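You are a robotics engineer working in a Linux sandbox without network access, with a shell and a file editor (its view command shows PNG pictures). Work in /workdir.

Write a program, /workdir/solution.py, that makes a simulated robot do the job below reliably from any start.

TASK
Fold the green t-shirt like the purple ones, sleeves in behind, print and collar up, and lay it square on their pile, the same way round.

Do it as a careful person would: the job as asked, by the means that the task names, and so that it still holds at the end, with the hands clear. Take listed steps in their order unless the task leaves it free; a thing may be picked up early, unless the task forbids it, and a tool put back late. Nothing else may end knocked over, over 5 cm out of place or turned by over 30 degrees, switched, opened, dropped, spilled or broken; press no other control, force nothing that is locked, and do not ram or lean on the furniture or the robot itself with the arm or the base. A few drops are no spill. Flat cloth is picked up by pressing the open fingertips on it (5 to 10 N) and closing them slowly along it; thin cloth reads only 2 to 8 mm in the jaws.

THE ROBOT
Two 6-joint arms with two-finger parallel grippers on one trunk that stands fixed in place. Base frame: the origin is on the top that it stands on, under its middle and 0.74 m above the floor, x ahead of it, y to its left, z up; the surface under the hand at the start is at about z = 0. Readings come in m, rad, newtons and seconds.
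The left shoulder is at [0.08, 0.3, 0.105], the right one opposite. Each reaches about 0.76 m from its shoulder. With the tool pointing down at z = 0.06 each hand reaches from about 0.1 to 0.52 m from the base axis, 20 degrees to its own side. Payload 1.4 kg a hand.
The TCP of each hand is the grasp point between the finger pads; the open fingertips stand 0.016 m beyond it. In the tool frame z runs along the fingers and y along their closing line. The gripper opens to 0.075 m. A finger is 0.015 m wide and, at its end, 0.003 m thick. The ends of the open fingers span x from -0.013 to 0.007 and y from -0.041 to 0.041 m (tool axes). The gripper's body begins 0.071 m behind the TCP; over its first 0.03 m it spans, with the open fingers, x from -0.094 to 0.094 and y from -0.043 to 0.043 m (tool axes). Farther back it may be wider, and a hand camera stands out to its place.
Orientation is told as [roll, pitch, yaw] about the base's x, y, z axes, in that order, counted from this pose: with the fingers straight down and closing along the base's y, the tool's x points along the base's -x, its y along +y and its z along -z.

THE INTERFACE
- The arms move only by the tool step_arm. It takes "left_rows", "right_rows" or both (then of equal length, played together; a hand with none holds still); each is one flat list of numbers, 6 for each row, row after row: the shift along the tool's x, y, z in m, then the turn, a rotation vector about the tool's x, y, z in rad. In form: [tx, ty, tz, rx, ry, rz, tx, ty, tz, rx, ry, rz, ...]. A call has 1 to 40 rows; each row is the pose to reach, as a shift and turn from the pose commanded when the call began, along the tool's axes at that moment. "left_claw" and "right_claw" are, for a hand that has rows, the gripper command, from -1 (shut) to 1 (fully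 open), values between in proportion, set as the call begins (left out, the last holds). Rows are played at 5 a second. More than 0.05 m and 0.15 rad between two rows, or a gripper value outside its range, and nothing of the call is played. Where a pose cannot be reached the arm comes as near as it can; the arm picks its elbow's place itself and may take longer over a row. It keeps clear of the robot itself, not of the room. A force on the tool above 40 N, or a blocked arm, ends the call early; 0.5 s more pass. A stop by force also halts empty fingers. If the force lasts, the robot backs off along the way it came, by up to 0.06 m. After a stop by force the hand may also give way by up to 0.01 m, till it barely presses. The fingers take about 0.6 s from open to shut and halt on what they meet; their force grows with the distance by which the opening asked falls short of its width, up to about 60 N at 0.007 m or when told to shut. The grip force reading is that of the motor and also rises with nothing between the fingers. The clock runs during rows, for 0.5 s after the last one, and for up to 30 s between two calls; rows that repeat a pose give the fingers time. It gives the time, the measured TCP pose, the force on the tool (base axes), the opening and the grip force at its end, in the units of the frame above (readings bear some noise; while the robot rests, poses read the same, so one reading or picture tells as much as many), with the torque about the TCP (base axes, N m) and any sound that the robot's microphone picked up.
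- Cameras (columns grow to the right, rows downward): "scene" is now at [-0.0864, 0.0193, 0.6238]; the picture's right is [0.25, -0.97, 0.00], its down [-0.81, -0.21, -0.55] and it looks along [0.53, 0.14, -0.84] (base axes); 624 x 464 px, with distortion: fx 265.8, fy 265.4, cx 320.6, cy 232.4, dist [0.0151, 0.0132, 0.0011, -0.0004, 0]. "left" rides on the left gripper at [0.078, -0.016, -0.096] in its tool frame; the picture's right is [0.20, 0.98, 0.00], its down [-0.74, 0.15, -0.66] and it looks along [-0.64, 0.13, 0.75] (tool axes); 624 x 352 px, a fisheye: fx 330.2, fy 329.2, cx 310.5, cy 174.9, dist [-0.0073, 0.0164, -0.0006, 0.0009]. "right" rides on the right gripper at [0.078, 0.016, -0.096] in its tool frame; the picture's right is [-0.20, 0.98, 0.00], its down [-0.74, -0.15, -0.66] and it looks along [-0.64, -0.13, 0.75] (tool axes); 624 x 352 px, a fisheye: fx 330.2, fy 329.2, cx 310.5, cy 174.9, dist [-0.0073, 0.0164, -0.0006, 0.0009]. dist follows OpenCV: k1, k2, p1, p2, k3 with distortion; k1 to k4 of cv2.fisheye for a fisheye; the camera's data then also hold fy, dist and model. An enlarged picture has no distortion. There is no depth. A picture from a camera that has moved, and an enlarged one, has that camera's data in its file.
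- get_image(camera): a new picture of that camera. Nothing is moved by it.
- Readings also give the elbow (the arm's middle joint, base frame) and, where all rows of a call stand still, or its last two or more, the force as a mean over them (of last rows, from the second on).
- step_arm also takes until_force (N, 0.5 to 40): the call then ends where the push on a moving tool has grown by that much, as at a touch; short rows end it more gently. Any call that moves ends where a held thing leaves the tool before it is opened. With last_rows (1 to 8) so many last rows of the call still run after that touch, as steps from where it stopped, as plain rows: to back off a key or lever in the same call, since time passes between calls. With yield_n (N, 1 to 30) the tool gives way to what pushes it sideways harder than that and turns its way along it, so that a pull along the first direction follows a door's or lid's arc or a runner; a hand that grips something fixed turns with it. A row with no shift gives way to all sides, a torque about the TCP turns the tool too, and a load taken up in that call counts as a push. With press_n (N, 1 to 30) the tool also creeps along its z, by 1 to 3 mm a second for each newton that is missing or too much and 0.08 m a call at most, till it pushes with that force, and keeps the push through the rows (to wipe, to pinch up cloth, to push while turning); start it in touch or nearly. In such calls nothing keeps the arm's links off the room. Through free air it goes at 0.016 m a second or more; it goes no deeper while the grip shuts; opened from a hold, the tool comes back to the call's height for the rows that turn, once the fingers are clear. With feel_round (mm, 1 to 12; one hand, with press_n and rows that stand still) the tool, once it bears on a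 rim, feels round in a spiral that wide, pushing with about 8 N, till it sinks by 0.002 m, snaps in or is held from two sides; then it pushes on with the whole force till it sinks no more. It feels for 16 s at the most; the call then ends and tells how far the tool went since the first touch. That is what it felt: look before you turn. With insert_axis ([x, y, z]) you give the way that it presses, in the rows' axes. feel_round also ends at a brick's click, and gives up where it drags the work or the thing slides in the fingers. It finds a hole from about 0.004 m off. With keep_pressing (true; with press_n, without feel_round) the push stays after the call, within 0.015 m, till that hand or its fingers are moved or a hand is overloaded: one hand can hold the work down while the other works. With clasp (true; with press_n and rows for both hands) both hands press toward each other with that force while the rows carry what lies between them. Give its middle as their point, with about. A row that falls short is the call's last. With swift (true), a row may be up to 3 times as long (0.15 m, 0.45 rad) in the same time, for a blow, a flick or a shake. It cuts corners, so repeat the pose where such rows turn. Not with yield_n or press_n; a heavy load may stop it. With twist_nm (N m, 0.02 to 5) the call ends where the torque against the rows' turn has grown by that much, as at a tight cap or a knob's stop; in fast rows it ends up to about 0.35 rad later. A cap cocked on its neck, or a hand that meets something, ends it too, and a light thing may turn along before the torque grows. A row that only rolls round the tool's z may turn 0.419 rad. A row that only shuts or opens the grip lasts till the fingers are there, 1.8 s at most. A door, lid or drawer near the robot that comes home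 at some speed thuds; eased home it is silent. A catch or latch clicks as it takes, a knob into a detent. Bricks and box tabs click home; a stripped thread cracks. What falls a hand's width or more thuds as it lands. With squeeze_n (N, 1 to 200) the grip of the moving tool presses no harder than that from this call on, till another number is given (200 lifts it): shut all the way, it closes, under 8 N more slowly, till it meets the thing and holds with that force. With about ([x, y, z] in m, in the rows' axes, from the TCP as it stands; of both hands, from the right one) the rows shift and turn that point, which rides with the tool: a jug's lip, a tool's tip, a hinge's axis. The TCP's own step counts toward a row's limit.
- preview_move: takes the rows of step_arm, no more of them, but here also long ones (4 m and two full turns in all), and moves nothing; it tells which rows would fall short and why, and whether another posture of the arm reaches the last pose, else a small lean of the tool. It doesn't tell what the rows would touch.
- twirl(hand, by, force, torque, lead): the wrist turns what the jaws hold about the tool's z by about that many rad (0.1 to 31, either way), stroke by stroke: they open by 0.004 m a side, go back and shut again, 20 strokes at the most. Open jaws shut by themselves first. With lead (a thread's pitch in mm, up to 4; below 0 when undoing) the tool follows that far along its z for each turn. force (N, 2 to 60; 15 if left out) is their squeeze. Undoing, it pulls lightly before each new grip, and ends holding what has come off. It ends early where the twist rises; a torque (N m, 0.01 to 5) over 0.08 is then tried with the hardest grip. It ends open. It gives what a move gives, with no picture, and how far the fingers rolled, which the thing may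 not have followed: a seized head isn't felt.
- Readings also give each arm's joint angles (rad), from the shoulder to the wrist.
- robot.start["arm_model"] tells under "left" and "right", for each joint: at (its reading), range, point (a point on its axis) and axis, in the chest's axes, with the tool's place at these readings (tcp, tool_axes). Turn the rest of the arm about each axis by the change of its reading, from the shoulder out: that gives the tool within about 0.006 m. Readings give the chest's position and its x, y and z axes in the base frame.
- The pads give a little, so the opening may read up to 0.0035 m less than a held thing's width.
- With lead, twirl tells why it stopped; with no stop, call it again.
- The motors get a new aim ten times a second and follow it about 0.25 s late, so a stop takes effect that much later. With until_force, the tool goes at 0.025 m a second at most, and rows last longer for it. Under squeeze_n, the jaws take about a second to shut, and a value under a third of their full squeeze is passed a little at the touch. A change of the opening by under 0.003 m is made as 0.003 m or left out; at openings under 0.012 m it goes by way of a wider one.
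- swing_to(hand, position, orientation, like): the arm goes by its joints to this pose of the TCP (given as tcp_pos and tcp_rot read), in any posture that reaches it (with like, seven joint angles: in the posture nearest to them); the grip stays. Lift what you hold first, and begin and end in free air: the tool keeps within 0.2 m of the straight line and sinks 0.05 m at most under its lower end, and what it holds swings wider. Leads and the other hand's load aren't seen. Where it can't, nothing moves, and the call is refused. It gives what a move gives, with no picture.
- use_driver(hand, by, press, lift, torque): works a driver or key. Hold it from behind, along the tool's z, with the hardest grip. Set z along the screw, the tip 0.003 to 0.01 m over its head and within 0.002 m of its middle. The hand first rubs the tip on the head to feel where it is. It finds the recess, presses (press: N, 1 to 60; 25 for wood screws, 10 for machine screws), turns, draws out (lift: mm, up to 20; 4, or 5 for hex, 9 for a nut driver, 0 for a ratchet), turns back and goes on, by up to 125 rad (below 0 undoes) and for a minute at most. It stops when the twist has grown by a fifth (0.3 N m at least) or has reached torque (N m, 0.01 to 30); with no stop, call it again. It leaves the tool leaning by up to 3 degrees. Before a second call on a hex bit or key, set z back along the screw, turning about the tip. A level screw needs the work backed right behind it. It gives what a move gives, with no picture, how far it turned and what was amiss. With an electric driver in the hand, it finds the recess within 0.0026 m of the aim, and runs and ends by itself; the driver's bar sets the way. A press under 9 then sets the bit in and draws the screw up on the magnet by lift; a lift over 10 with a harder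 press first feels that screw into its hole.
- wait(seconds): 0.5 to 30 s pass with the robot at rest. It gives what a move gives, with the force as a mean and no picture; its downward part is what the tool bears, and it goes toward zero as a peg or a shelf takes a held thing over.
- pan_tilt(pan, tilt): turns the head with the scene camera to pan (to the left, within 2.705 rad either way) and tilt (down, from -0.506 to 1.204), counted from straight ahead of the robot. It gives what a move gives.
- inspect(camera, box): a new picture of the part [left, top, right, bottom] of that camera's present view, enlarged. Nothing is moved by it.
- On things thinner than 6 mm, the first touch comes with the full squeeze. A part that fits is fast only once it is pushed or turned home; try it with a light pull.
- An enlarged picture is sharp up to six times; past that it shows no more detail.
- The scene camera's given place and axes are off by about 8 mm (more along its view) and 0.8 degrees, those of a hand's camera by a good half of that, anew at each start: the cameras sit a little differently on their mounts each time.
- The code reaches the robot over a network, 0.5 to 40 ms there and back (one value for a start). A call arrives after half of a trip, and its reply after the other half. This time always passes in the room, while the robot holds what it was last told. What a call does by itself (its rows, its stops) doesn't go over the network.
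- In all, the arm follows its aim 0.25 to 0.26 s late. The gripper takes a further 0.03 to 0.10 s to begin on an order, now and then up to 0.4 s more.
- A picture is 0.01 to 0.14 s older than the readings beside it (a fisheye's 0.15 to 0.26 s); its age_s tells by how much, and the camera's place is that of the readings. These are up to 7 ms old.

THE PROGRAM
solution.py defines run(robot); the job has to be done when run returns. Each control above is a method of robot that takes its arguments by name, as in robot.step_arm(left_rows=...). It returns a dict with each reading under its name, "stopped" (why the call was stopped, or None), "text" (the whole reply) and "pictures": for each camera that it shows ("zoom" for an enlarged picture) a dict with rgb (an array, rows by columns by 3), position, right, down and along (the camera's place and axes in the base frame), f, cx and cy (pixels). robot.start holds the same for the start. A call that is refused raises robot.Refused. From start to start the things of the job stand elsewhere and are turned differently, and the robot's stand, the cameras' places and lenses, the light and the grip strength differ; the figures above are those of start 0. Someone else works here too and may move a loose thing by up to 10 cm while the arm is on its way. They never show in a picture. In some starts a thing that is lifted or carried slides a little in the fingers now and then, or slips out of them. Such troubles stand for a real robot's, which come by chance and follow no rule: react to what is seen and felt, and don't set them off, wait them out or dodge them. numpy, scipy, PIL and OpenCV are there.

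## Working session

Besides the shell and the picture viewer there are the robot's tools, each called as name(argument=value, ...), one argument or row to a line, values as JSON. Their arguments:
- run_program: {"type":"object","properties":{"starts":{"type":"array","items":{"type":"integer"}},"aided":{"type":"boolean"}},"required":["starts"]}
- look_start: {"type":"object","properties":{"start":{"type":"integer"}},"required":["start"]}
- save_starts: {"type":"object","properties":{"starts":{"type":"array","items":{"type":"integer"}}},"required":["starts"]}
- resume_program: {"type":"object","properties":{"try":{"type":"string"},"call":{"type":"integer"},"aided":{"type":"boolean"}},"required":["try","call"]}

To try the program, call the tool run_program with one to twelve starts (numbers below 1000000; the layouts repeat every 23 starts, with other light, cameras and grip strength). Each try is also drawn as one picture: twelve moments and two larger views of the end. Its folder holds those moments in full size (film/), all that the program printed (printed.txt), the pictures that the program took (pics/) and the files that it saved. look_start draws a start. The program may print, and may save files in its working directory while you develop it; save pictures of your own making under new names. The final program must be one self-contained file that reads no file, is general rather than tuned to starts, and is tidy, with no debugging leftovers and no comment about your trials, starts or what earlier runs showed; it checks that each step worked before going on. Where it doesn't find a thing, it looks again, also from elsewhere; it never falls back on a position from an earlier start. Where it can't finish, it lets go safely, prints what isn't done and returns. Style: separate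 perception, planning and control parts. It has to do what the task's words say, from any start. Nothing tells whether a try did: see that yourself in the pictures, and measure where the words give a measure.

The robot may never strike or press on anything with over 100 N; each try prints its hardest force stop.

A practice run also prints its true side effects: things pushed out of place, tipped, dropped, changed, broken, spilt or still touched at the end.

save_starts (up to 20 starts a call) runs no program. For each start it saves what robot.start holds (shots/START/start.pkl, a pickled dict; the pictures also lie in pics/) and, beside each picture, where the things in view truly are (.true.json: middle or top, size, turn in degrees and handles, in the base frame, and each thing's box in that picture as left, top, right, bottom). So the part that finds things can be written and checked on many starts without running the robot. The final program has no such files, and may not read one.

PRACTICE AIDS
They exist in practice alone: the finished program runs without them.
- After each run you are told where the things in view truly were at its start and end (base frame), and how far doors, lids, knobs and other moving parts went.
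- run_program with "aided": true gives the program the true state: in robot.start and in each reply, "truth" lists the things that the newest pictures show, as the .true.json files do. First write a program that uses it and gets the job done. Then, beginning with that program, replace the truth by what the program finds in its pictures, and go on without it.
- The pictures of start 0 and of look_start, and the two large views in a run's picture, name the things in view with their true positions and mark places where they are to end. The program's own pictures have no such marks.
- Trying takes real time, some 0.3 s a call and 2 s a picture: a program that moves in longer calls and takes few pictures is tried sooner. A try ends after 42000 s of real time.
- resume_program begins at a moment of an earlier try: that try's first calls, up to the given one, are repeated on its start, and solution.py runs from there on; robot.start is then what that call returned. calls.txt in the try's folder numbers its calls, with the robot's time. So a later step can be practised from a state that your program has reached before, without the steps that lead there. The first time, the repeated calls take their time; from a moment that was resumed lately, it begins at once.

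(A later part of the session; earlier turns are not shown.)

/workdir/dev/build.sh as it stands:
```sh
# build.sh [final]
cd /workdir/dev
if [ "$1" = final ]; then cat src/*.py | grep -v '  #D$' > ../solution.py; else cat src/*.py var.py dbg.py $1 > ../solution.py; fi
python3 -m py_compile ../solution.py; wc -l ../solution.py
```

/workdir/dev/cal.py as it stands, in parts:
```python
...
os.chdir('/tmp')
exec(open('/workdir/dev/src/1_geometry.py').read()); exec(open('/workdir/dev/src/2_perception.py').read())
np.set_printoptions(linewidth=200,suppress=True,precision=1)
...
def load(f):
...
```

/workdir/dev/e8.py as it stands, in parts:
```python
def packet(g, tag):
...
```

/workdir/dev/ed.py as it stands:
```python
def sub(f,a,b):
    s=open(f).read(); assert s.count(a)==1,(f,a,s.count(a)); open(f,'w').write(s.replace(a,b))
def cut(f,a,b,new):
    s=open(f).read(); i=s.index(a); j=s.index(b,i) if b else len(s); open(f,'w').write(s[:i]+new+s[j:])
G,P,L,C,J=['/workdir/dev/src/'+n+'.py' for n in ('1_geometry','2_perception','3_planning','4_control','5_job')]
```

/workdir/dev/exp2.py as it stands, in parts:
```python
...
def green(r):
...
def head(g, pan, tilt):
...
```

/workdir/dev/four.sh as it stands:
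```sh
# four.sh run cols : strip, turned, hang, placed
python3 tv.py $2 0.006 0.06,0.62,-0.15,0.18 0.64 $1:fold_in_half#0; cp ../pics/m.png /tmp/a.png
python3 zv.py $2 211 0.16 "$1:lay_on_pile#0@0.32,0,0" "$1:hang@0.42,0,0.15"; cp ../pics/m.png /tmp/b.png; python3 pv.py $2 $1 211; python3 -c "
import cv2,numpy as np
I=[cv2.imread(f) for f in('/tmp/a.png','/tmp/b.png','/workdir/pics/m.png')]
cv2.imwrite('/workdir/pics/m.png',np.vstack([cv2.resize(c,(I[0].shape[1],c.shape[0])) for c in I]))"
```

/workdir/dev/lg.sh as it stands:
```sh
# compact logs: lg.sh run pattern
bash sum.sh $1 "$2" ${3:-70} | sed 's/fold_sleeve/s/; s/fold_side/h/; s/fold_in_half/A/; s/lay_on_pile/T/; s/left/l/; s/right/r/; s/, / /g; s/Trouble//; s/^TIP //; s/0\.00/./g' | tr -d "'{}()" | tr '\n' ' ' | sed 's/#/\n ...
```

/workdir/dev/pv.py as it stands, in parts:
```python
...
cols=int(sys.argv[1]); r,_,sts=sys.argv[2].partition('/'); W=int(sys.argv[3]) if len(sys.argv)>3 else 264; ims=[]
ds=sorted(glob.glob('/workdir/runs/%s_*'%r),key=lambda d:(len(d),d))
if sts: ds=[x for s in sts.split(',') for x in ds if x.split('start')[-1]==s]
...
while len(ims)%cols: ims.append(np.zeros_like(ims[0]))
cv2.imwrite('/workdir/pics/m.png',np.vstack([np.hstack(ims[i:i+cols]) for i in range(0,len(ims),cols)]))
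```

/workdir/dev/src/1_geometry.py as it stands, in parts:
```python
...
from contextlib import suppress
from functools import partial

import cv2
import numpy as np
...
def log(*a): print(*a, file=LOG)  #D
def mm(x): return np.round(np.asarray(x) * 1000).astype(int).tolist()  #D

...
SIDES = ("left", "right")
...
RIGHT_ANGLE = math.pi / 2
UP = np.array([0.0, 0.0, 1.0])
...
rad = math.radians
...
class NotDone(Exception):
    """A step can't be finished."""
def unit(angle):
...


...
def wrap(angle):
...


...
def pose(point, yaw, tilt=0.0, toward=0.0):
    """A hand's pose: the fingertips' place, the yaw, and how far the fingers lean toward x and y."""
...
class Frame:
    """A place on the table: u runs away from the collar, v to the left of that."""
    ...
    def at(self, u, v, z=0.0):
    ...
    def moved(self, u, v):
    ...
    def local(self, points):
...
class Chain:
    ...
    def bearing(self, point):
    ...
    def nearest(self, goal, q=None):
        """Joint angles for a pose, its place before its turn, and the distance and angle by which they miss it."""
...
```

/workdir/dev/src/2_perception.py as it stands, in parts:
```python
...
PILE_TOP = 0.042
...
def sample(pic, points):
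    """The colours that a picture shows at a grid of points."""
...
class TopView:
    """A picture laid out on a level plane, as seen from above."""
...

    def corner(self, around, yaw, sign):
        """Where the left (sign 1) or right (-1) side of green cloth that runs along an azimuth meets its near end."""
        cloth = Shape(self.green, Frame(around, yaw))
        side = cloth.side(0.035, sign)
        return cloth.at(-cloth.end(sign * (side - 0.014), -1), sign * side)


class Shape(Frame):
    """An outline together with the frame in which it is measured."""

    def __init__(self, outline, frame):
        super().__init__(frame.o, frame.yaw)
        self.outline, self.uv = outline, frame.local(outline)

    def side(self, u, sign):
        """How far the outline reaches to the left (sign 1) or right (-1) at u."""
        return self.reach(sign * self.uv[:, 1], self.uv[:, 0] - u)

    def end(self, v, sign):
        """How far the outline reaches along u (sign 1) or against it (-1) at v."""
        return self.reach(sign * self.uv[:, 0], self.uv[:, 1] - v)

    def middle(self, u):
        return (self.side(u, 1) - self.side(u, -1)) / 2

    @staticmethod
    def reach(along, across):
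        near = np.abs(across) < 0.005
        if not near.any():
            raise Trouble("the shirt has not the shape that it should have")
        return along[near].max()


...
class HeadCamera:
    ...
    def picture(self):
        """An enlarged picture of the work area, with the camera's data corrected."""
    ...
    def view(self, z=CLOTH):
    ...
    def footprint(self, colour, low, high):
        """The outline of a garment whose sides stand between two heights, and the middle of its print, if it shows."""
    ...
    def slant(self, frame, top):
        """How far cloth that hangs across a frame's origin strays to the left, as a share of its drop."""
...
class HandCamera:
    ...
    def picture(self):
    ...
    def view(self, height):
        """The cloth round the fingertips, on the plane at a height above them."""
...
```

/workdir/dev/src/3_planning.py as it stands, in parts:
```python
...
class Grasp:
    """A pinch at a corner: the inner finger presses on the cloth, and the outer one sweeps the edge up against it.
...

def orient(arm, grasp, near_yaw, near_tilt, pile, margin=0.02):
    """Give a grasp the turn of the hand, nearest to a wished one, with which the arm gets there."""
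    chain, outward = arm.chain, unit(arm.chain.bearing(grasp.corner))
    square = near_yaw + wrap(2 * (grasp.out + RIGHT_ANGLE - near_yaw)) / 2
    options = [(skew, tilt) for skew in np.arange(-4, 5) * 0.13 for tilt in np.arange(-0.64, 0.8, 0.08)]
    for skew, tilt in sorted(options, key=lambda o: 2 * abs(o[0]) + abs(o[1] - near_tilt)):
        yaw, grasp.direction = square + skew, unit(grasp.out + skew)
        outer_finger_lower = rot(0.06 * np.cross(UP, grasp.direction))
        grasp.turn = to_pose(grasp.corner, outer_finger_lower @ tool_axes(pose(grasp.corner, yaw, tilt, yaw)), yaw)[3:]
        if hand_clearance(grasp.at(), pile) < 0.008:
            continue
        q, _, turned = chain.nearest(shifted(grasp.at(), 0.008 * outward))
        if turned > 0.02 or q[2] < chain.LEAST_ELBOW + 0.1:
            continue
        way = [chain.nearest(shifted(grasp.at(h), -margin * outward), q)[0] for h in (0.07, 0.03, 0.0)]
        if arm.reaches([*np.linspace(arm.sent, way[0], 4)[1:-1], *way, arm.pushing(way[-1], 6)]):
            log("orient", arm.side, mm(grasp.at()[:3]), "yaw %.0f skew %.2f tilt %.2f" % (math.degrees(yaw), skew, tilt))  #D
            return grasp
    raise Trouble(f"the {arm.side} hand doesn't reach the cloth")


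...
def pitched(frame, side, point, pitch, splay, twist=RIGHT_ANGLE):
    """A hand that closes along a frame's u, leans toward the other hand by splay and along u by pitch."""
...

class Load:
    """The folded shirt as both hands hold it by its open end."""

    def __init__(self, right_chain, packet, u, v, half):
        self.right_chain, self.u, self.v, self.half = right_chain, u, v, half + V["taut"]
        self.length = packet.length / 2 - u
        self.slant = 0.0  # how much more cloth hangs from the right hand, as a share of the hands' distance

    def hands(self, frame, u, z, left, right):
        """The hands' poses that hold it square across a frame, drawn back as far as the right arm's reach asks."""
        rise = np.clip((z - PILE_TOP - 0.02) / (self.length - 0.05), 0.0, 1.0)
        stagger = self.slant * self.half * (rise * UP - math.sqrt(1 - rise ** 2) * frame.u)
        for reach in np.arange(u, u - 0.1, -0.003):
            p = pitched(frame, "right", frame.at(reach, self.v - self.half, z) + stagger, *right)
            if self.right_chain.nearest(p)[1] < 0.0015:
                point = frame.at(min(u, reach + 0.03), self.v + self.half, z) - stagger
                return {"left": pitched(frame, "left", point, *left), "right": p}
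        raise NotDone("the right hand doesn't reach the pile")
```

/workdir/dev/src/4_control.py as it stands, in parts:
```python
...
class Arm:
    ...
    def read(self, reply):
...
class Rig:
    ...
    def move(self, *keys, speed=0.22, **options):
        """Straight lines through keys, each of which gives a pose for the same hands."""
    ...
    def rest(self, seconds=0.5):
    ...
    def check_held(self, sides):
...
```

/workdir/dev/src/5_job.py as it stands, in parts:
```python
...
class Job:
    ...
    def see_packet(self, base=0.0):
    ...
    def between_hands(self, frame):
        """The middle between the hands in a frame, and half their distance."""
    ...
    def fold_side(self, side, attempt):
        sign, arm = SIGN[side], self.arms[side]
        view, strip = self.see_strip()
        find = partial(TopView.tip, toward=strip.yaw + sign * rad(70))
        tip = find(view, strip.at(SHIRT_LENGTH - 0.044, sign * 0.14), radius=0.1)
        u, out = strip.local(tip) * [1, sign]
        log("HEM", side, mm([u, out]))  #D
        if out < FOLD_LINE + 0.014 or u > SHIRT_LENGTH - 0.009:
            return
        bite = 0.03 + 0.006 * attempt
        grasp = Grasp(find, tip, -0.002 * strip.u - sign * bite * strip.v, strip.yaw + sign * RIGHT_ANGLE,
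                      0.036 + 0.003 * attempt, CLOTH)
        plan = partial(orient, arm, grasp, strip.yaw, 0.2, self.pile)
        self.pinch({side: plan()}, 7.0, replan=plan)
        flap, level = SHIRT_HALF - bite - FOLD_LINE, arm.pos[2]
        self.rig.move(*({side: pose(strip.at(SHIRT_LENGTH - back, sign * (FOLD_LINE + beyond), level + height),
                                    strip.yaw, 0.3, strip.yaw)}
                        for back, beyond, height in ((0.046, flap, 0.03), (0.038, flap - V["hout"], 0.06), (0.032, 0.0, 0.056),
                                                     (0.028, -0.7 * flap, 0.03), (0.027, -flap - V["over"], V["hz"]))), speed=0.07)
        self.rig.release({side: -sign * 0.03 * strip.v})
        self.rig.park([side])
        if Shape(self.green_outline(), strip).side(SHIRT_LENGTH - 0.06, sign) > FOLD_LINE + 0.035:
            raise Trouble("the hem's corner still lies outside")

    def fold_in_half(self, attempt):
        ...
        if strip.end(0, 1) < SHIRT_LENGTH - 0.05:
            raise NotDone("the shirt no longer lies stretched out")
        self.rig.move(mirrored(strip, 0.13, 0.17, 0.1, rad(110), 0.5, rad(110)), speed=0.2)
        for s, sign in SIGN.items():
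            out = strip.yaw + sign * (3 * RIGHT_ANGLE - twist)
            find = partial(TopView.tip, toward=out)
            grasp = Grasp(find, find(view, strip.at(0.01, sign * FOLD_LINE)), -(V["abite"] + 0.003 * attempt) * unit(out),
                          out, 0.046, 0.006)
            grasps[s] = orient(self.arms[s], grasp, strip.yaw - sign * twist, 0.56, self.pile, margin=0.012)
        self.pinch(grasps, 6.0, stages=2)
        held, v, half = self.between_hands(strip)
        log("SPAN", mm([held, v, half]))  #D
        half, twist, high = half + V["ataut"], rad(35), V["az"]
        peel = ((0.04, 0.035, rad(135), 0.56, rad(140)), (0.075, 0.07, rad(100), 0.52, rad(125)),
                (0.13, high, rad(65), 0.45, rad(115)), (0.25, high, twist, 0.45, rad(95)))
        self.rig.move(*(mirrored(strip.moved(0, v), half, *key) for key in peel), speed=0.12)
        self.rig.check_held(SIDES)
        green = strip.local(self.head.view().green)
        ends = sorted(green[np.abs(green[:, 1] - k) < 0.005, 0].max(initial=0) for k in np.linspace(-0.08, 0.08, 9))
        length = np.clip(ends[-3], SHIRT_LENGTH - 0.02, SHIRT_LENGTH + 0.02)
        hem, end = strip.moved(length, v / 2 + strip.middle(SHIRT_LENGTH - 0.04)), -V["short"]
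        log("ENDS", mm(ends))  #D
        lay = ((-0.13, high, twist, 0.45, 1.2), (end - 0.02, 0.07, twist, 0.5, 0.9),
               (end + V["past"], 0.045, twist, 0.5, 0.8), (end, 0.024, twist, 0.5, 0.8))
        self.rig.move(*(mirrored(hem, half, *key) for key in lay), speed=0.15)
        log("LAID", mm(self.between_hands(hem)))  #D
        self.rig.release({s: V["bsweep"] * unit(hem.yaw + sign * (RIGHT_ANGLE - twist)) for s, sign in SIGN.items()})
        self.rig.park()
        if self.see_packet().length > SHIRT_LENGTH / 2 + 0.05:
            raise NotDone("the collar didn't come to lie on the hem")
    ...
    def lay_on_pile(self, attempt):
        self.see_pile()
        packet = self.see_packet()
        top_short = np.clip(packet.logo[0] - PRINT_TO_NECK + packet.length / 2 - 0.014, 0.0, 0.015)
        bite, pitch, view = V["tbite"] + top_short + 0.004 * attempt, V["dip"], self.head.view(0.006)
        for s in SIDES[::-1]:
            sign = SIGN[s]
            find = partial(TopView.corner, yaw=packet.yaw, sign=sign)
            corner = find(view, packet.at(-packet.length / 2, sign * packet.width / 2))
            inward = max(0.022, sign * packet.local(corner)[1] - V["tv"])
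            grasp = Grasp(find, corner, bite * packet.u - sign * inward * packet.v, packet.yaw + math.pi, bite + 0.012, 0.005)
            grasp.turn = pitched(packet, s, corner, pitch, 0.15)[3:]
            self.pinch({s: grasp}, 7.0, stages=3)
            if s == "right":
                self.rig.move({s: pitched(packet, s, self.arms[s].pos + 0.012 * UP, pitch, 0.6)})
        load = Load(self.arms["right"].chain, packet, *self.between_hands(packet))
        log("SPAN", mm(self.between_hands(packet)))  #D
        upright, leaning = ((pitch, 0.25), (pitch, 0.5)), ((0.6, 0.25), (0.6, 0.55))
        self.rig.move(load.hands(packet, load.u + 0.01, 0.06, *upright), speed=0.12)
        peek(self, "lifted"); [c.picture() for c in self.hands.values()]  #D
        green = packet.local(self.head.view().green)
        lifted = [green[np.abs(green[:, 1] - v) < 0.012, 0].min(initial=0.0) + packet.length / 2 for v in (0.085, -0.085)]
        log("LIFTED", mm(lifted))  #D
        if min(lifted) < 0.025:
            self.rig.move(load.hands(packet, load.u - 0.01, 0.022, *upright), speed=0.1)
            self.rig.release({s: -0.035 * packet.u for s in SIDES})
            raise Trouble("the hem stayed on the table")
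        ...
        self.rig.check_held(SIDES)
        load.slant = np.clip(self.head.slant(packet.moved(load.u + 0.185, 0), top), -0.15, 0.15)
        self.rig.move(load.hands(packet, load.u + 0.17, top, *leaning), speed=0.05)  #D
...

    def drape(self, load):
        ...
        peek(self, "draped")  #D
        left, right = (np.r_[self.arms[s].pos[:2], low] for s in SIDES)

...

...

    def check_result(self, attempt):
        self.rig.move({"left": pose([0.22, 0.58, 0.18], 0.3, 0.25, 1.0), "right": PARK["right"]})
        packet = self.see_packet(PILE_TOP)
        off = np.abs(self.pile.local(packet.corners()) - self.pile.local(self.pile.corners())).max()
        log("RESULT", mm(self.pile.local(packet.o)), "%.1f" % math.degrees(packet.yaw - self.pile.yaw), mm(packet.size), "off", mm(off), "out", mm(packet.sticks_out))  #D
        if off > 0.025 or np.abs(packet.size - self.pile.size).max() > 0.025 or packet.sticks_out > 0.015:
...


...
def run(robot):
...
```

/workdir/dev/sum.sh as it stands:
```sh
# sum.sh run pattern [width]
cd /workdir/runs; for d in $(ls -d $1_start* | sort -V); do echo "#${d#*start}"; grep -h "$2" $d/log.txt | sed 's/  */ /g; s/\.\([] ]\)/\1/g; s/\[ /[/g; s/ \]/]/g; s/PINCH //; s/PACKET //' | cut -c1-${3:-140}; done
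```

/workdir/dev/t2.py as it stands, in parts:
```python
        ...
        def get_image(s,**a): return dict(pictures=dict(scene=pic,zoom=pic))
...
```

run_program(
  starts=[27],
  aided=true,
)

```text
start 27: the program ran to its end; ended at 7 s after 270 calls; force stops 0; side effects: none; picture: runs/037_start27/film.png
truly, at the start (base frame, m): green t-shirt middle [0.305, -0.035, 0.002], its own corners (two of the hem, then the upper outer ends) [[0.567, 0.145, 0.002], [0.563, -0.219, 0.003], [0.176, -0.308, 0.003], [0.181, 0.241, 0.003]], the middle of its top edge [0.081, -0.033, 0.002], 100% lying open; folded purple t-shirt middle [0.379, 0.356, 0.031], turned 83.0 degrees; folded purple t-shirt middle [0.372, 0.35, 0.01], turned 80.0 degrees
truly, at the end (base frame, m): green t-shirt middle [0.305, -0.035, 0.002], its own corners (two of the hem, then the upper outer ends) [[0.567, 0.145, 0.002], [0.563, -0.219, 0.003], [0.176, -0.308, 0.003], [0.181, 0.241, 0.003]], the middle of its top edge [0.081, -0.033, 0.002], 100% lying open; folded purple t-shirt middle [0.379, 0.356, 0.031], turned 83.0 degrees; folded purple t-shirt middle [0.372, 0.35, 0.01], turned 80.0 degrees
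```

```bash
cd /workdir/dev; grep ^PT ../runs/037*/log.txt
```

```text
PT (0.09, -0.135)
PT 115 115  -1B  -2B  -2B  -2B  -2B
PT 130 130  -2B  -2B  -2B  -2B  -2B
PT 145 145  -2B  -2B  -2B  -1B  -1B
PT 160 160  -1B   0B   0B   0J  -2J
PT 130 160   0B   0B   1B   1B   2B
PT 145 175   1B   1B   2B   3B   3B
PT (0.105, -0.16)
PT 115 115  -2B  -2B  -2B  -2B  -2B
PT 130 130  -2B  -2B  -2B  -2B  -2B
PT 145 145  -2B  -2B  -2B  -2B  -2J
PT 160 160  -2B  -2B  -1B  -2J  -2J
PT 130 160  -1B  -1B   0B   1B   1B
PT 145 175   0B   0B   1B   1B   1J
PT (0.09, -0.03)
PT 115 115  -2B  -1B   2B   3B   ok
PT 130 130  -2B   1B   ok   ok   ok
PT 145 145   0B   3B   ok   ok   ok
PT 160 160   1B   3B   ok   ok   ok
PT 130 160  -2B   1B   3B   ok   ok
PT 145 175  -1B   1B   3B   ok   ok
```

```bash
cd /workdir/dev; python3 - <<'E'
from ed import *
cut(L,'def orient(','        yaw, grasp.direction','''def orient(arm, grasp, near_yaw, near_tilt, pile, least_tilt=-0.64):
    """Give a grasp the turn of the hand, nearest to a wished one, with which the arm gets there with room to spare."""
    chain, outward = arm.chain, unit(arm.chain.bearing(grasp.corner))
    square = near_yaw + wrap(2 * (grasp.out + RIGHT_ANGLE - near_yaw)) / 2
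    options = product(np.arange(-4, 5) * 0.13, np.arange(least_tilt, 0.85, 0.08), (0.018, 0.008, 0.0))
    for skew, tilt, room in sorted(options, key=lambda o: 2 * abs(o[0]) + abs(o[1] - near_tilt) - 5 * math.sqrt(o[2])):
''')
sub(L,'-margin * outward','-room * unit(0.0)')
sub(G,'from functools import partial\n','from functools import partial\nfrom itertools import product\n')
sub(J,'margin=0.012)','least_tilt=0.4)')
cut(L,'''        self.slant = 0.0''','''        raise NotDone("the right hand''','''
    def hands(self, frame, u, z, left, right):
        """The hands' poses that hold it square across a frame, drawn back as far as the right arm's reach asks."""
        for reach in np.arange(u, u - 0.1, -0.003):
            p = pitched(frame, "right", frame.at(reach, self.v - self.half, z), *right)
            if self.right_chain.nearest(p)[1] < 0.0015:
                point = frame.at(min(u, reach + 0.03), self.v + self.half, z)
                return {"left": pitched(frame, "left", point, *left), "right": p}
''')
E
cp old/src027/3_planning.py /tmp/old3.py; python3 - <<'E'
import sys; sys.path.insert(0,'/workdir/dev')
from ed import *
s=open('/tmp/old3.py').read(); load=s[s.index('class Load:'):]
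cut(L,'class Load:',None,load.replace('self.slant = 0.0','self.slant = V["slant0"]'))
cut(J,'''        lifted = [green''','''            self.rig.move(load.hands(packet, load.u - 0.01''','''        log("LIFTED", mm(np.percentile(green[:, 0], 0.3) + packet.length / 2))  #D
        if np.percentile(green[:, 0], 0.3) < 0.028 - packet.length / 2:
''')
cut(J,'''        load.slant = np.clip''','''        left, right = (np.r_[self.arms[s].pos[:2], low]''','''        log("SLANT", mm(self.head.slant(packet.moved(load.u + 0.185, 0), top)))  #D
        self.drape(load)

    def drape(self, load):
        """Set the hanging fold down at the pile's far edge, and draw the held end to the near edge."""
        low, twist = PILE_TOP + 0.022, rad(70)
        steep, sloping, flat = ((V["sp"], 0.3), (1.2, 0.85)), ((1.0, 0.2, twist), (1.1, 0.85)), ((0.5, 0.12, twist), (0.85, 0.85))
        for tries_left in (2, 1, 0):
            pile, high, far, near = self.pile, PILE_TOP + load.length, V["far"], V["near"] - load.length
            key = partial(load.hands, pile)
            midway = key((far + near) / 2, (high + low) / 2 + 0.02, *sloping)
            self.rig.move(key(0.02, high + 0.04, *steep), key(far, high + 0.025, *steep), speed=0.15)
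            self.rig.move(key(far, high - 0.025, *steep), speed=0.1)
            self.rig.move(midway, key(near + 0.008, low + 0.03, *flat), key(near, low, *flat), speed=0.12)
            self.rig.check_held(SIDES)
            laid = Shape(self.head.footprint("green", PILE_TOP + 0.004, PILE_TOP + 0.02)[0], pile)
            _, v, _ = self.between_hands(pile)
            end = np.mean([laid.end(v, 1) for v in (-0.06, 0, 0.06)])
            middle = np.mean([laid.middle(end - d) for d in (0.03, 0.05, 0.07)])
            log("DRAPED", "slant", mm(load.slant), "ends", mm([laid.end(v, 1) for v in (0.07, 0, -0.07)]), "mid", mm(middle), "hands", mm(v - load.v))  #D
            if abs(middle) < V["mtol"] or not tries_left:
                break
            self.rig.move(midway, key(far - 0.02, high, *steep), speed=0.12)
            load.slant -= (middle - (v - load.v)) / (load.length - 0.05)
''')
sub(J,'''            inward = max(0.022, sign * packet.local(corner)[1] - V["tv"])
''','''            hem = Shape(view.green, packet).side(0.006 - packet.length / 2, sign)
            log("HEMV", s, mm(hem), mm(sign * packet.local(corner)[1]))  #D
            inward = max(0.022, sign * packet.local(corner)[1] - np.clip(hem - 0.02, 0.062, V["tv"]))
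''')
sub(J,'''        packet = self.see_packet(PILE_TOP)
''','''        packet = self.see_packet(PILE_TOP)
        overhead(self)  #D
''')
open('/workdir/dev/dbg.py','a').write('''
def overhead(job):
    import pickle
    job.rig.move({"left": np.r_[job.pile.at(0, 0, 0.26), -RIGHT_ANGLE, 0.45, 0.7]}, gap=0.004); job.rig.rest()
    pic = job.hands["left"].picture(); r = job.robot.get_image(camera="left")
    pickle.dump(dict(pic=pic, pile=(job.pile.o, job.pile.yaw), truth=r.get("truth")), open("over.pkl", "wb"))
    job.rig.move({"left": pose([0.22, 0.58, 0.18], 0.3, 0.25, 1.0)})
''')
E
cd /workdir/dev; cat > var.py <<'E'
V = dict(roll=0.008, slant=0.015, over=-0.012, hout=0.01, hz=0.009, abite=0.029, ataut=0.005, az=0.105, short=0.027, past=0.01, bsweep=0.025,
         tbite=0.044, tv=0.078, taut=0.003, far=0.105, near=0.11, peek="lifted hang", dip=0.12, slant0=-0.07, sp=1.2, mtol=0.006)
def variant(k): return dict()
E
sed -i 's|v / 2 + strip.middle(SHIRT_LENGTH - 0.04))|v / 2 + strip.middle(SHIRT_LENGTH - 0.04) - 0.004)|' src/5_job.py; bash build.sh
cat > ov.py <<'E'
"""overhead results in the pile's frame: ov.py cols run[/starts] [px]"""
import sys,glob,pickle,os
os.chdir('/tmp'); exec(open('/workdir/dev/src/1_geometry.py').read()); exec(open('/workdir/dev/src/2_perception.py').read())
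cols=int(sys.argv[1]); r,_,sts=sys.argv[2].partition('/'); W=int(sys.argv[3]) if len(sys.argv)>3 else 211; ims=[]
ds=sorted(glob.glob('/workdir/runs/%s_*'%r),key=lambda d:(len(d),d))
if sts: ds=[x for s in sts.split(',') for x in ds if x.split('start')[-1]==s]
for d in ds:
    k=0.30/W; u,v=np.meshgrid(np.arange(.165,-.165,-k),np.arange(W)*-k+.15,indexing='ij'); im=np.zeros(u.shape+(3,),np.uint8)
    if os.path.exists(d+'/over.pkl'):
        D=pickle.load(open(d+'/over.pkl','rb')); F=Frame(*D['pile'])
        im=sample(D['pic'],F.o+u[...,None]*F.u+v[...,None]*F.v+0.052*UP)[...,::-1]
        im=np.clip(im+1.0*(im-cv2.GaussianBlur(im,(0,0),4)),0,255).astype(np.uint8)
    for su in(1,-1):
        for sv in(1,-1): cv2.drawMarker(im,(int((.15+sv*.1075)/k),int((.165+su*.122)/k)),(0,0,255),0,9,1)
    t=d.split('start')[-1]; cv2.putText(im,t,(4,14),0,0.45,(0,0,0),3); cv2.putText(im,t,(4,14),0,0.45,(0,255,255),1); ims.append(im)
while len(ims)%cols: ims.append(np.zeros_like(ims[0]))
cv2.imwrite('/workdir/pics/m.png',np.vstack([np.hstack(ims[i:i+cols]) for i in range(0,len(ims),cols)]))
E
sed -i 's/python3 pv.py/python3 ov.py/' four.sh
```

```text
1173 ../solution.py
```

run_program(
  starts=[28,32,41,44,45,46],
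  aided=true,
)

```text
start 28: the program ran to its end; ended at 433 s after 283 calls; force stops 0; side effects: none; picture: runs/038_start28/film.png
truly, at the start (base frame, m): green t-shirt middle [0.325, 0.017, 0.002], its own corners (two of the hem, then the upper outer ends) [[0.585, 0.199, 0.002], [0.584, -0.166, 0.003], [0.197, -0.257, 0.003], [0.198, 0.292, 0.003]], the middle of its top edge [0.101, 0.018, 0.002], 100% lying open; folded purple t-shirt middle [0.461, 0.394, 0.031], turned 88.0 degrees; folded purple t-shirt middle [0.455, 0.388, 0.01], turned 86.0 degrees
truly, at the end (base frame, m): green t-shirt middle [0.47, 0.43, 0.05], its own corners (two of the hem, then the upper outer ends) [[0.381, 0.329, 0.049], [0.339, 0.426, 0.047], [0.467, 0.454, 0.046], [0.52, 0.427, 0.047]], the middle of its top edge [0.36, 0.377, 0.048], 29% lying open; folded purple t-shirt middle [0.464, 0.395, 0.031], turned 89.0 degrees; folded purple t-shirt middle [0.456, 0.389, 0.01], turned 86.0 degrees
Not done: lay it on the pile; square it on the pile (the fingers don't get to the corner).

start 32: the program ran to its end; ended at 433 s after 315 calls; force stops 0; side effects: none; picture: runs/038_start32/film.png
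truly, at the start (base frame, m): green t-shirt middle [0.317, 0.012, 0.002], its own corners (two of the hem, then the upper outer ends) [[0.586, 0.18, 0.002], [0.567, -0.184, 0.003], [0.176, -0.255, 0.003], [0.205, 0.293, 0.003]], the middle of its top edge [0.094, 0.024, 0.002], 100% lying open; folded purple t-shirt middle [0.444, 0.38, 0.031], turned 89.0 degrees; folded purple t-shirt middle [0.439, 0.374, 0.01], turned 87.0 degrees
truly, at the end (base frame, m): green t-shirt middle [0.447, 0.419, 0.05], its own corners (two of the hem, then the upper outer ends) [[0.374, 0.359, 0.051], [0.316, 0.44, 0.044], [0.392, 0.389, 0.058], [0.512, 0.418, 0.046]], the middle of its top edge [0.368, 0.345, 0.045], 29% lying open; folded purple t-shirt middle [0.445, 0.384, 0.031], turned 89.0 degrees; folded purple t-shirt middle [0.439, 0.376, 0.01], turned 87.0 degrees
Not done: lay it on the pile; square it on the pile (the fingers don't get to the corner).

start 41: the program ran to its end; ended at 291 s after 222 calls; force stops 0; side effects: none; picture: runs/038_start41/film.png
truly, at the start (base frame, m): green t-shirt middle [0.31, 0.05, 0.002], its own corners (two of the hem, then the upper outer ends) [[0.587, 0.204, 0.002], [0.549, -0.159, 0.003], [0.155, -0.21, 0.003], [0.212, 0.336, 0.003]], the middle of its top edge [0.087, 0.073, 0.002], 100% lying open; folded purple t-shirt middle [0.392, 0.434, 0.031], turned 90.0 degrees; folded purple t-shirt middle [0.387, 0.427, 0.01], turned 88.0 degrees
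truly, at the end (base frame, m): green t-shirt middle [0.393, 0.467, 0.049], its own corners (two of the hem, then the upper outer ends) [[0.301, 0.388, 0.051], [0.255, 0.481, 0.04], [0.378, 0.444, 0.046], [0.466, 0.462, 0.059]], the middle of its top edge [0.283, 0.424, 0.048], 28% lying open; folded purple t-shirt middle [0.389, 0.432, 0.031], turned 90.0 degrees; folded purple t-shirt middle [0.385, 0.427, 0.01], turned 87.0 degrees
Not done: square it on the pile (its corners lie up to 6.9 cm off the pile's, and cloth sticks out by 2.0 cm).

start 44: the program ran to its end; ended at 288 s after 256 calls; force stops 0; side effects: none; picture: runs/038_start44/film.png
truly, at the start (base frame, m): green t-shirt middle [0.302, -0.025, 0.002], its own corners (two of the hem, then the upper outer ends) [[0.56, 0.159, 0.002], [0.563, -0.206, 0.003], [0.177, -0.301, 0.003], [0.173, 0.248, 0.003]], the middle of its top edge [0.078, -0.027, 0.002], 100% lying open; folded purple t-shirt middle [0.416, 0.365, 0.031], turned 85.0 degrees; folded purple t-shirt middle [0.409, 0.36, 0.01], turned 82.0 degrees
truly, at the end (base frame, m): green t-shirt middle [0.418, 0.398, 0.049], its own corners (two of the hem, then the upper outer ends) [[0.333, 0.325, 0.051], [0.289, 0.405, 0.045], [0.392, 0.368, 0.049], [0.473, 0.365, 0.047]], the middle of its top edge [0.3, 0.374, 0.044], 29% lying open; folded purple t-shirt middle [0.414, 0.364, 0.031], turned 84.0 degrees; folded purple t-shirt middle [0.408, 0.359, 0.01], turned 82.0 degrees
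Not done: square it on the pile (its corners lie up to 6.6 cm off the pile's, and cloth sticks out by 3.1 cm).

start 45: the program ran to its end; ended at 266 s after 214 calls; force stops 0; side effects: none; picture: runs/038_start45/film.png
truly, at the start (base frame, m): green t-shirt middle [0.322, 0.038, 0.002], its own corners (two of the hem, then the upper outer ends) [[0.576, 0.229, 0.002], [0.588, -0.136, 0.003], [0.204, -0.241, 0.003], [0.186, 0.308, 0.003]], the middle of its top edge [0.099, 0.03, 0.002], 100% lying open; folded purple t-shirt middle [0.407, 0.423, 0.031], turned 93.0 degrees; folded purple t-shirt middle [0.402, 0.417, 0.01], turned 91.0 degrees
truly, at the end (base frame, m): green t-shirt middle [0.418, 0.43, 0.055], its own corners (two of the hem, then the upper outer ends) [[0.331, 0.344, 0.049], [0.301, 0.439, 0.052], [0.421, 0.417, 0.048], [0.455, 0.433, 0.046]], the middle of its top edge [0.317, 0.396, 0.049], 28% lying open; folded purple t-shirt middle [0.407, 0.424, 0.031], turned 93.0 degrees; folded purple t-shirt middle [0.402, 0.417, 0.01], turned 91.0 degrees
Not done: lay it on the pile; square it on the pile (the purple shirt's print doesn't show).

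start 46: the program ran to its end; ended at 287 s after 235 calls; force stops 0; side effects: none; picture: runs/038_start46/film.png
truly, at the start (base frame, m): green t-shirt middle [0.311, 0.027, 0.002], its own corners (two of the hem, then the upper outer ends) [[0.586, 0.185, 0.002], [0.554, -0.178, 0.003], [0.16, -0.235, 0.003], [0.209, 0.311, 0.003]], the middle of its top edge [0.088, 0.047, 0.002], 100% lying open; folded purple t-shirt middle [0.46, 0.408, 0.031], turned 89.0 degrees; folded purple t-shirt middle [0.454, 0.401, 0.01], turned 87.0 degrees
truly, at the end (base frame, m): green t-shirt middle [0.455, 0.423, 0.055], its own corners (two of the hem, then the upper outer ends) [[0.36, 0.368, 0.052], [0.329, 0.459, 0.047], [0.443, 0.409, 0.064], [0.479, 0.399, 0.067]], the middle of its top edge [0.347, 0.4, 0.046], 28% lying open; folded purple t-shirt middle [0.457, 0.406, 0.031], turned 89.0 degrees; folded purple t-shirt middle [0.452, 0.4, 0.01], turned 86.0 degrees
Not done: square it on the pile (its corners lie up to 4.3 cm off the pile's, and cloth sticks out by 2.6 cm).
```

```bash
cd /workdir/dev; bash lg.sh 038 "^PINCH lay\|^FAIL.*Trou\|^LIFTED\|^SLANT\|^RESULT\|^HEMV\|^DRAPED\|^STRIP fold_in" 120; bash four.sh 038 6
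```

```text
#28 STRIP A [98 99 104 103 105 105 105 106 101 109 97 115 91 109] HEMV r 95 100 T [.43] moved [22] HEMV l 96 103 T [.5] moved [22] LIFTED 53 SLANT 11 DRAPED slant -70 ends [112 139 131] mid 31 hands -1 DRAPED slant -287 ends [109 154 65] mid 30 hands 0 FAIL 0 the shirt has not the shape that it should have HEMV r 89 107 FAIL 1 "the fingers dont get to the corner" HEMV r 98 99 FAIL 2 "the fingers dont get to the corner" HEMV r 103 107 FAIL 3 "the fingers dont get to the corner" 
#32 STRIP A [103 105 110 109 113 112 112 114 108 112 97 108 86 98] HEMV r 86 108 T [.72] moved [14] HEMV l 105 108 T [.75] moved [20] LIFTED 19 FAIL 0 the hem stayed on the table HEMV r 107 114 T [.45] moved [18] HEMV l 113 116 T [.81] moved [20] LIFTED 43 SLANT -106 DRAPED slant -70 ends [115 121 125] mid 18 hands -3 DRAPED slant -230 ends [91 121 128] mid 34 hands -3 FAIL 1 the shirt has not the shape that it should have HEMV r 101 123 FAIL 2 "the fingers dont get to the corner" HEMV r 94 104 FAIL 3 "the fingers dont get to the corner" 
#41 STRIP A [100 101 104 105 106 107 108 110 105 116 96 120 89 120] HEMV r 98 100 T [.39] moved [16] HEMV l 106 107 T [.64] moved [26] LIFTED 48 SLANT 59 DRAPED slant -70 ends [93 115 124] mid 20 hands -2 DRAPED slant -210 ends [87 125 74] mid 15 hands -2 DRAPED slant -326 ends [88 137 49] mid 19 hands -3 RESULT [-5 24] 19.1 [224 198] off 69 out 20 
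#44 STRIP A [101 102 106 107 108 108 113 112 115 113 107 111 99 109] HEMV r 106 108 T [.65] moved [19] HEMV l 96 111 T [.72] moved [20] LIFTED 56 SLANT 31 DRAPED slant -70 ends [102 120 132] mid 23 hands -2 DRAPED slant -240 ends [96 144 85] mid 13 hands -1 DRAPED slant -338 ends [93 155 59] mid 15 hands -2 RESULT [-9 23] 19.0 [238 212] off 66 out 31 
#45 STRIP A [96 96 103 103 104 106 108 108 107 108 102 105 96 99] HEMV r 90 97 T [.64] moved [19] HEMV l 94 98 T [.66] moved [19] LIFTED 42 SLANT 29 DRAPED slant -70 ends [109 124 138] mid 16 hands -1 FAIL 0 the shirt has not the shape that it should have FAIL 1 "the purple shirts print doesnt show" FAIL 2 "the purple shirts print doesnt show" FAIL 3 "the purple shirts print doesnt show" 
#46 STRIP A [100 101 105 106 108 108 109 111 109 114 103 115 94 114] HEMV r 96 108 T [.46] moved [17] HEMV l 108 110 T [.55] moved [22] LIFTED 50 SLANT 29 DRAPED slant -70 ends [101 107 133] mid 12 hands -2 DRAPED slant -167 ends [92 110 132] mid 11 hands -2 DRAPED slant -249 ends [83 92 132] mid 14 hands -2 RESULT [-13 9] 9.4 [214 228] off 43 out 26 
```

View /workdir/pics/m.png

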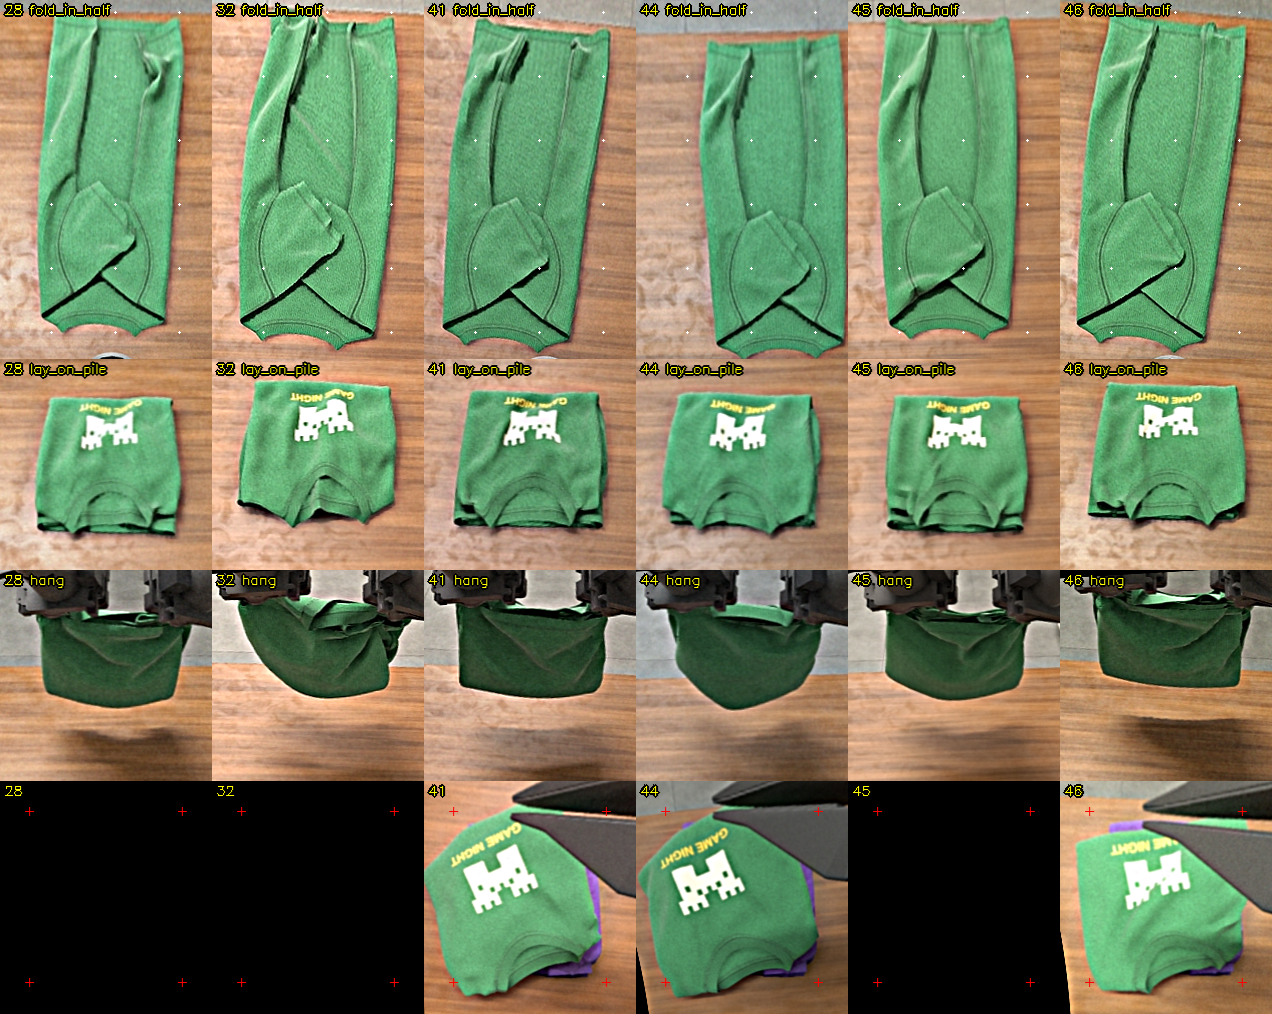

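```bash
cd /workdir/dev; cat > reg.py <<'E'
import sys,glob,re
for r in sys.argv[1:]:
  for d in sorted(glob.glob('/workdir/runs/%s_*'%r)):
    T=open(d+'/log.txt').read(); g=lambda p:(re.findall(p,T) or [''])[0]
    B=re.findall(r'BOX green .*? yaw \S+ \[(\d+), (\d+)\] out \d+ logo \[(-?\d+), (-?\d+)',T.split('TIP lay_on')[0])
    print(r,d.split('start')[-1],g(r'PINCH fold_in_half (.*)'),'span',g(r'SPAN (.*)'),'ends',g(r'ENDS \[\d+, \d+, \d+, \d+, (.*)'),'laid',g(r'LAID (.*)'),[(int(b[0]),int(b[2])-155+int(b[0])//2) for b in B[-1:]])
E
python3 reg.py 032 036 038 | tr -d ','
```

```text
032 27 [0.0047 0.0031] moved [18 19] span [28 3 75] ends 479 482 482 483 485] laid [-35 0 79] [(230 7)]
032 31 [0.0042 0.0044] moved [19 17] span [26 -1 84] ends 480 480 483 487 488] laid [-33 -1 89] [(229 0)]
032 32 [0.0045 0.0045] moved [24 21] span [31 2 76] ends 480 483 483 488 504] laid [-31 -1 79] [(226 11)]
032 35 [0.0042 0.004] moved [16 18] span [23 2 82] ends 482 486 486 487 488] laid [-34 2 88] [(229 4)]
032 37 [0.0046 0.0034] moved [20 17] span [28 0 75] ends 474 478 479 479 480] laid [-35 2 77] [(227 9)]
032 41 [0.0043 0.0043] moved [19 17] span [23 -2 75] ends 480 482 482 486 488] laid [-35 -2 80] [(230 8)]
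036 27 [0.0044 0.0031] moved [19 19] span [29 3 77] ends 481 482 482 483 483] laid [-34 1 81] [(233 9)]
036 28 [0.0031 0.0029] moved [19 18] span [22 -2 77] ends 477 479 479 489 494] laid [-33 1 78] [(233 15)]
036 32 [0.0036 0.003] moved [20 15] span [29 0 81] ends 476 476 479 482 484] laid [-32 -2 84] [(227 -3)]
036 41 [0.0039 0.0031] moved [20 15] span [25 -5 71] ends 481 481 481 483 486] laid [-35 -2 74] [(231 13)]
036 42 [0.0041 0.0044] moved [18 17] span [26 -1 79] ends 484 485 485 486 492] laid [-33 0 82] [(231 5)]
036 43 [0.0049 0.0044] moved [19 17] span [27 2 75] ends 477 477 478 479 483] laid [-34 0 80] [(232 13)]
038 28 [0.0043 0.0043] moved [19 17] span [22 -4 72] ends 483 483 487 489 492] laid [-31 1 75] [(234 14)]
038 32 [0.0048 0.0045] moved [19 16] span [28 0 76] ends 475 477 482 487 488] laid [-33 -2 79] [(228 2)]
038 41 [0.0042 0.0036] moved [21 20] span [19 -1 69] ends 482 482 483 484 489] laid [-34 -2 74] [(233 13)]
038 44 [0.0046 0.0027] moved [18 17] span [19 5 69] ends 482 482 484 484 485] laid [-32 1 70] [(231 1)]
038 45 [0.0044 0.0037] moved [17 17] span [19 0 69] ends 481 481 481 481 483] laid [-33 1 71] [(234 11)]
038 46 [0.0038 0.0038] moved [17 21] span [23 2 72] ends 483 483 484 485 490] laid [-33 0 75] [(231 7)]
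```

```bash
cd /workdir/dev; python3 - <<'E'
from ed import *
cut(P,'    def corner(self','class Shape','''    def corner(self, around, yaw, sign, inward):
        """The place on the near end of green cloth, which runs along an azimuth, at a distance from its left (sign 1) or right side."""
        cloth = Shape(self.green, Frame(around, yaw))
        v = sign * (cloth.side(0.04, sign) - inward)
        return cloth.at(-cloth.end(v, -1), v)


''')
cut(J,'            find = partial(TopView.corner','            grasp.turn = pitched','''            cloth = Shape(view.green, packet)
            side, hem = (cloth.side(u - packet.length / 2, sign) for u in (0.04, 0.006))
            v = min(side - 0.022, np.clip(hem - 0.02, 0.066, V["tv"]))
            log("HEMV", s, mm(hem), mm(side))  #D
            find = partial(TopView.corner, yaw=packet.yaw, sign=sign, inward=side - v)
            corner = find(view, packet.at(-packet.length / 2, sign * v))
            grasp = Grasp(find, corner, bite * packet.u, packet.yaw + math.pi, bite + 0.012, 0.005)
''')
cut(J,'            laid = Shape(self.head.footprint','        left, right = (np.r_[self.arms[s].pos[:2], low]','''            stray = self.stray(load)
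            if abs(stray) < V["mtol"] or not tries_left:
                break
            self.rig.move(midway, key(far - 0.02, high, *steep), speed=0.12)
            load.slant += np.clip(stray / (load.length - 0.05), -0.12, 0.12)
''')
sub(J,'''    def check_result(''','''    def stray(self, load):
        """How far the far half of the held shirt lies to the left on the pile."""
        with suppress(Trouble):
            laid = Shape(self.head.footprint("green", PILE_TOP + 0.004, PILE_TOP + 0.02)[0], self.pile)
            log("DRAPED", "slant", mm(load.slant), "ends", mm([laid.end(v, 1) for v in (0.06, 0, -0.06)]), "mid", mm([laid.middle(u) for u in (0.02, 0.05, 0.08)]), "hands", mm(self.between_hands(self.pile)[1] - load.v))  #D
            return np.mean([laid.middle(u) for u in (0.04, 0.06, 0.08)])
        return 0.0

    def check_result(''')
sub(J,'((0.046, flap, 0.03), (0.038, flap - V["hout"], 0.06)','((0.046, flap - 0.004, 0.03), (0.038, flap - V["hout"], 0.06)')
sub(J,'-flap - V["over"], V["hz"]','-flap - V["over"] + 0.006 * sign, V["hz"]')
sub(J,'(0.028, -0.7 * flap, 0.03)','(0.028, -0.5 * flap, 0.035)')
sub(J,'-V["short"]\n','-V["short"] - (held - 0.025) / 2\n')
sub('dbg.py','0.45, 0.7]','0.62, 0.7]')
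E
sed -i 's/roll=0.008/roll=0.011/; s/hout=0.01,/hout=0.016,/; s/short=0.027/short=0.025/; s/slant0=-0.07/slant0=0.08/' var.py; bash build.sh
```

```text
1178 ../solution.py
```

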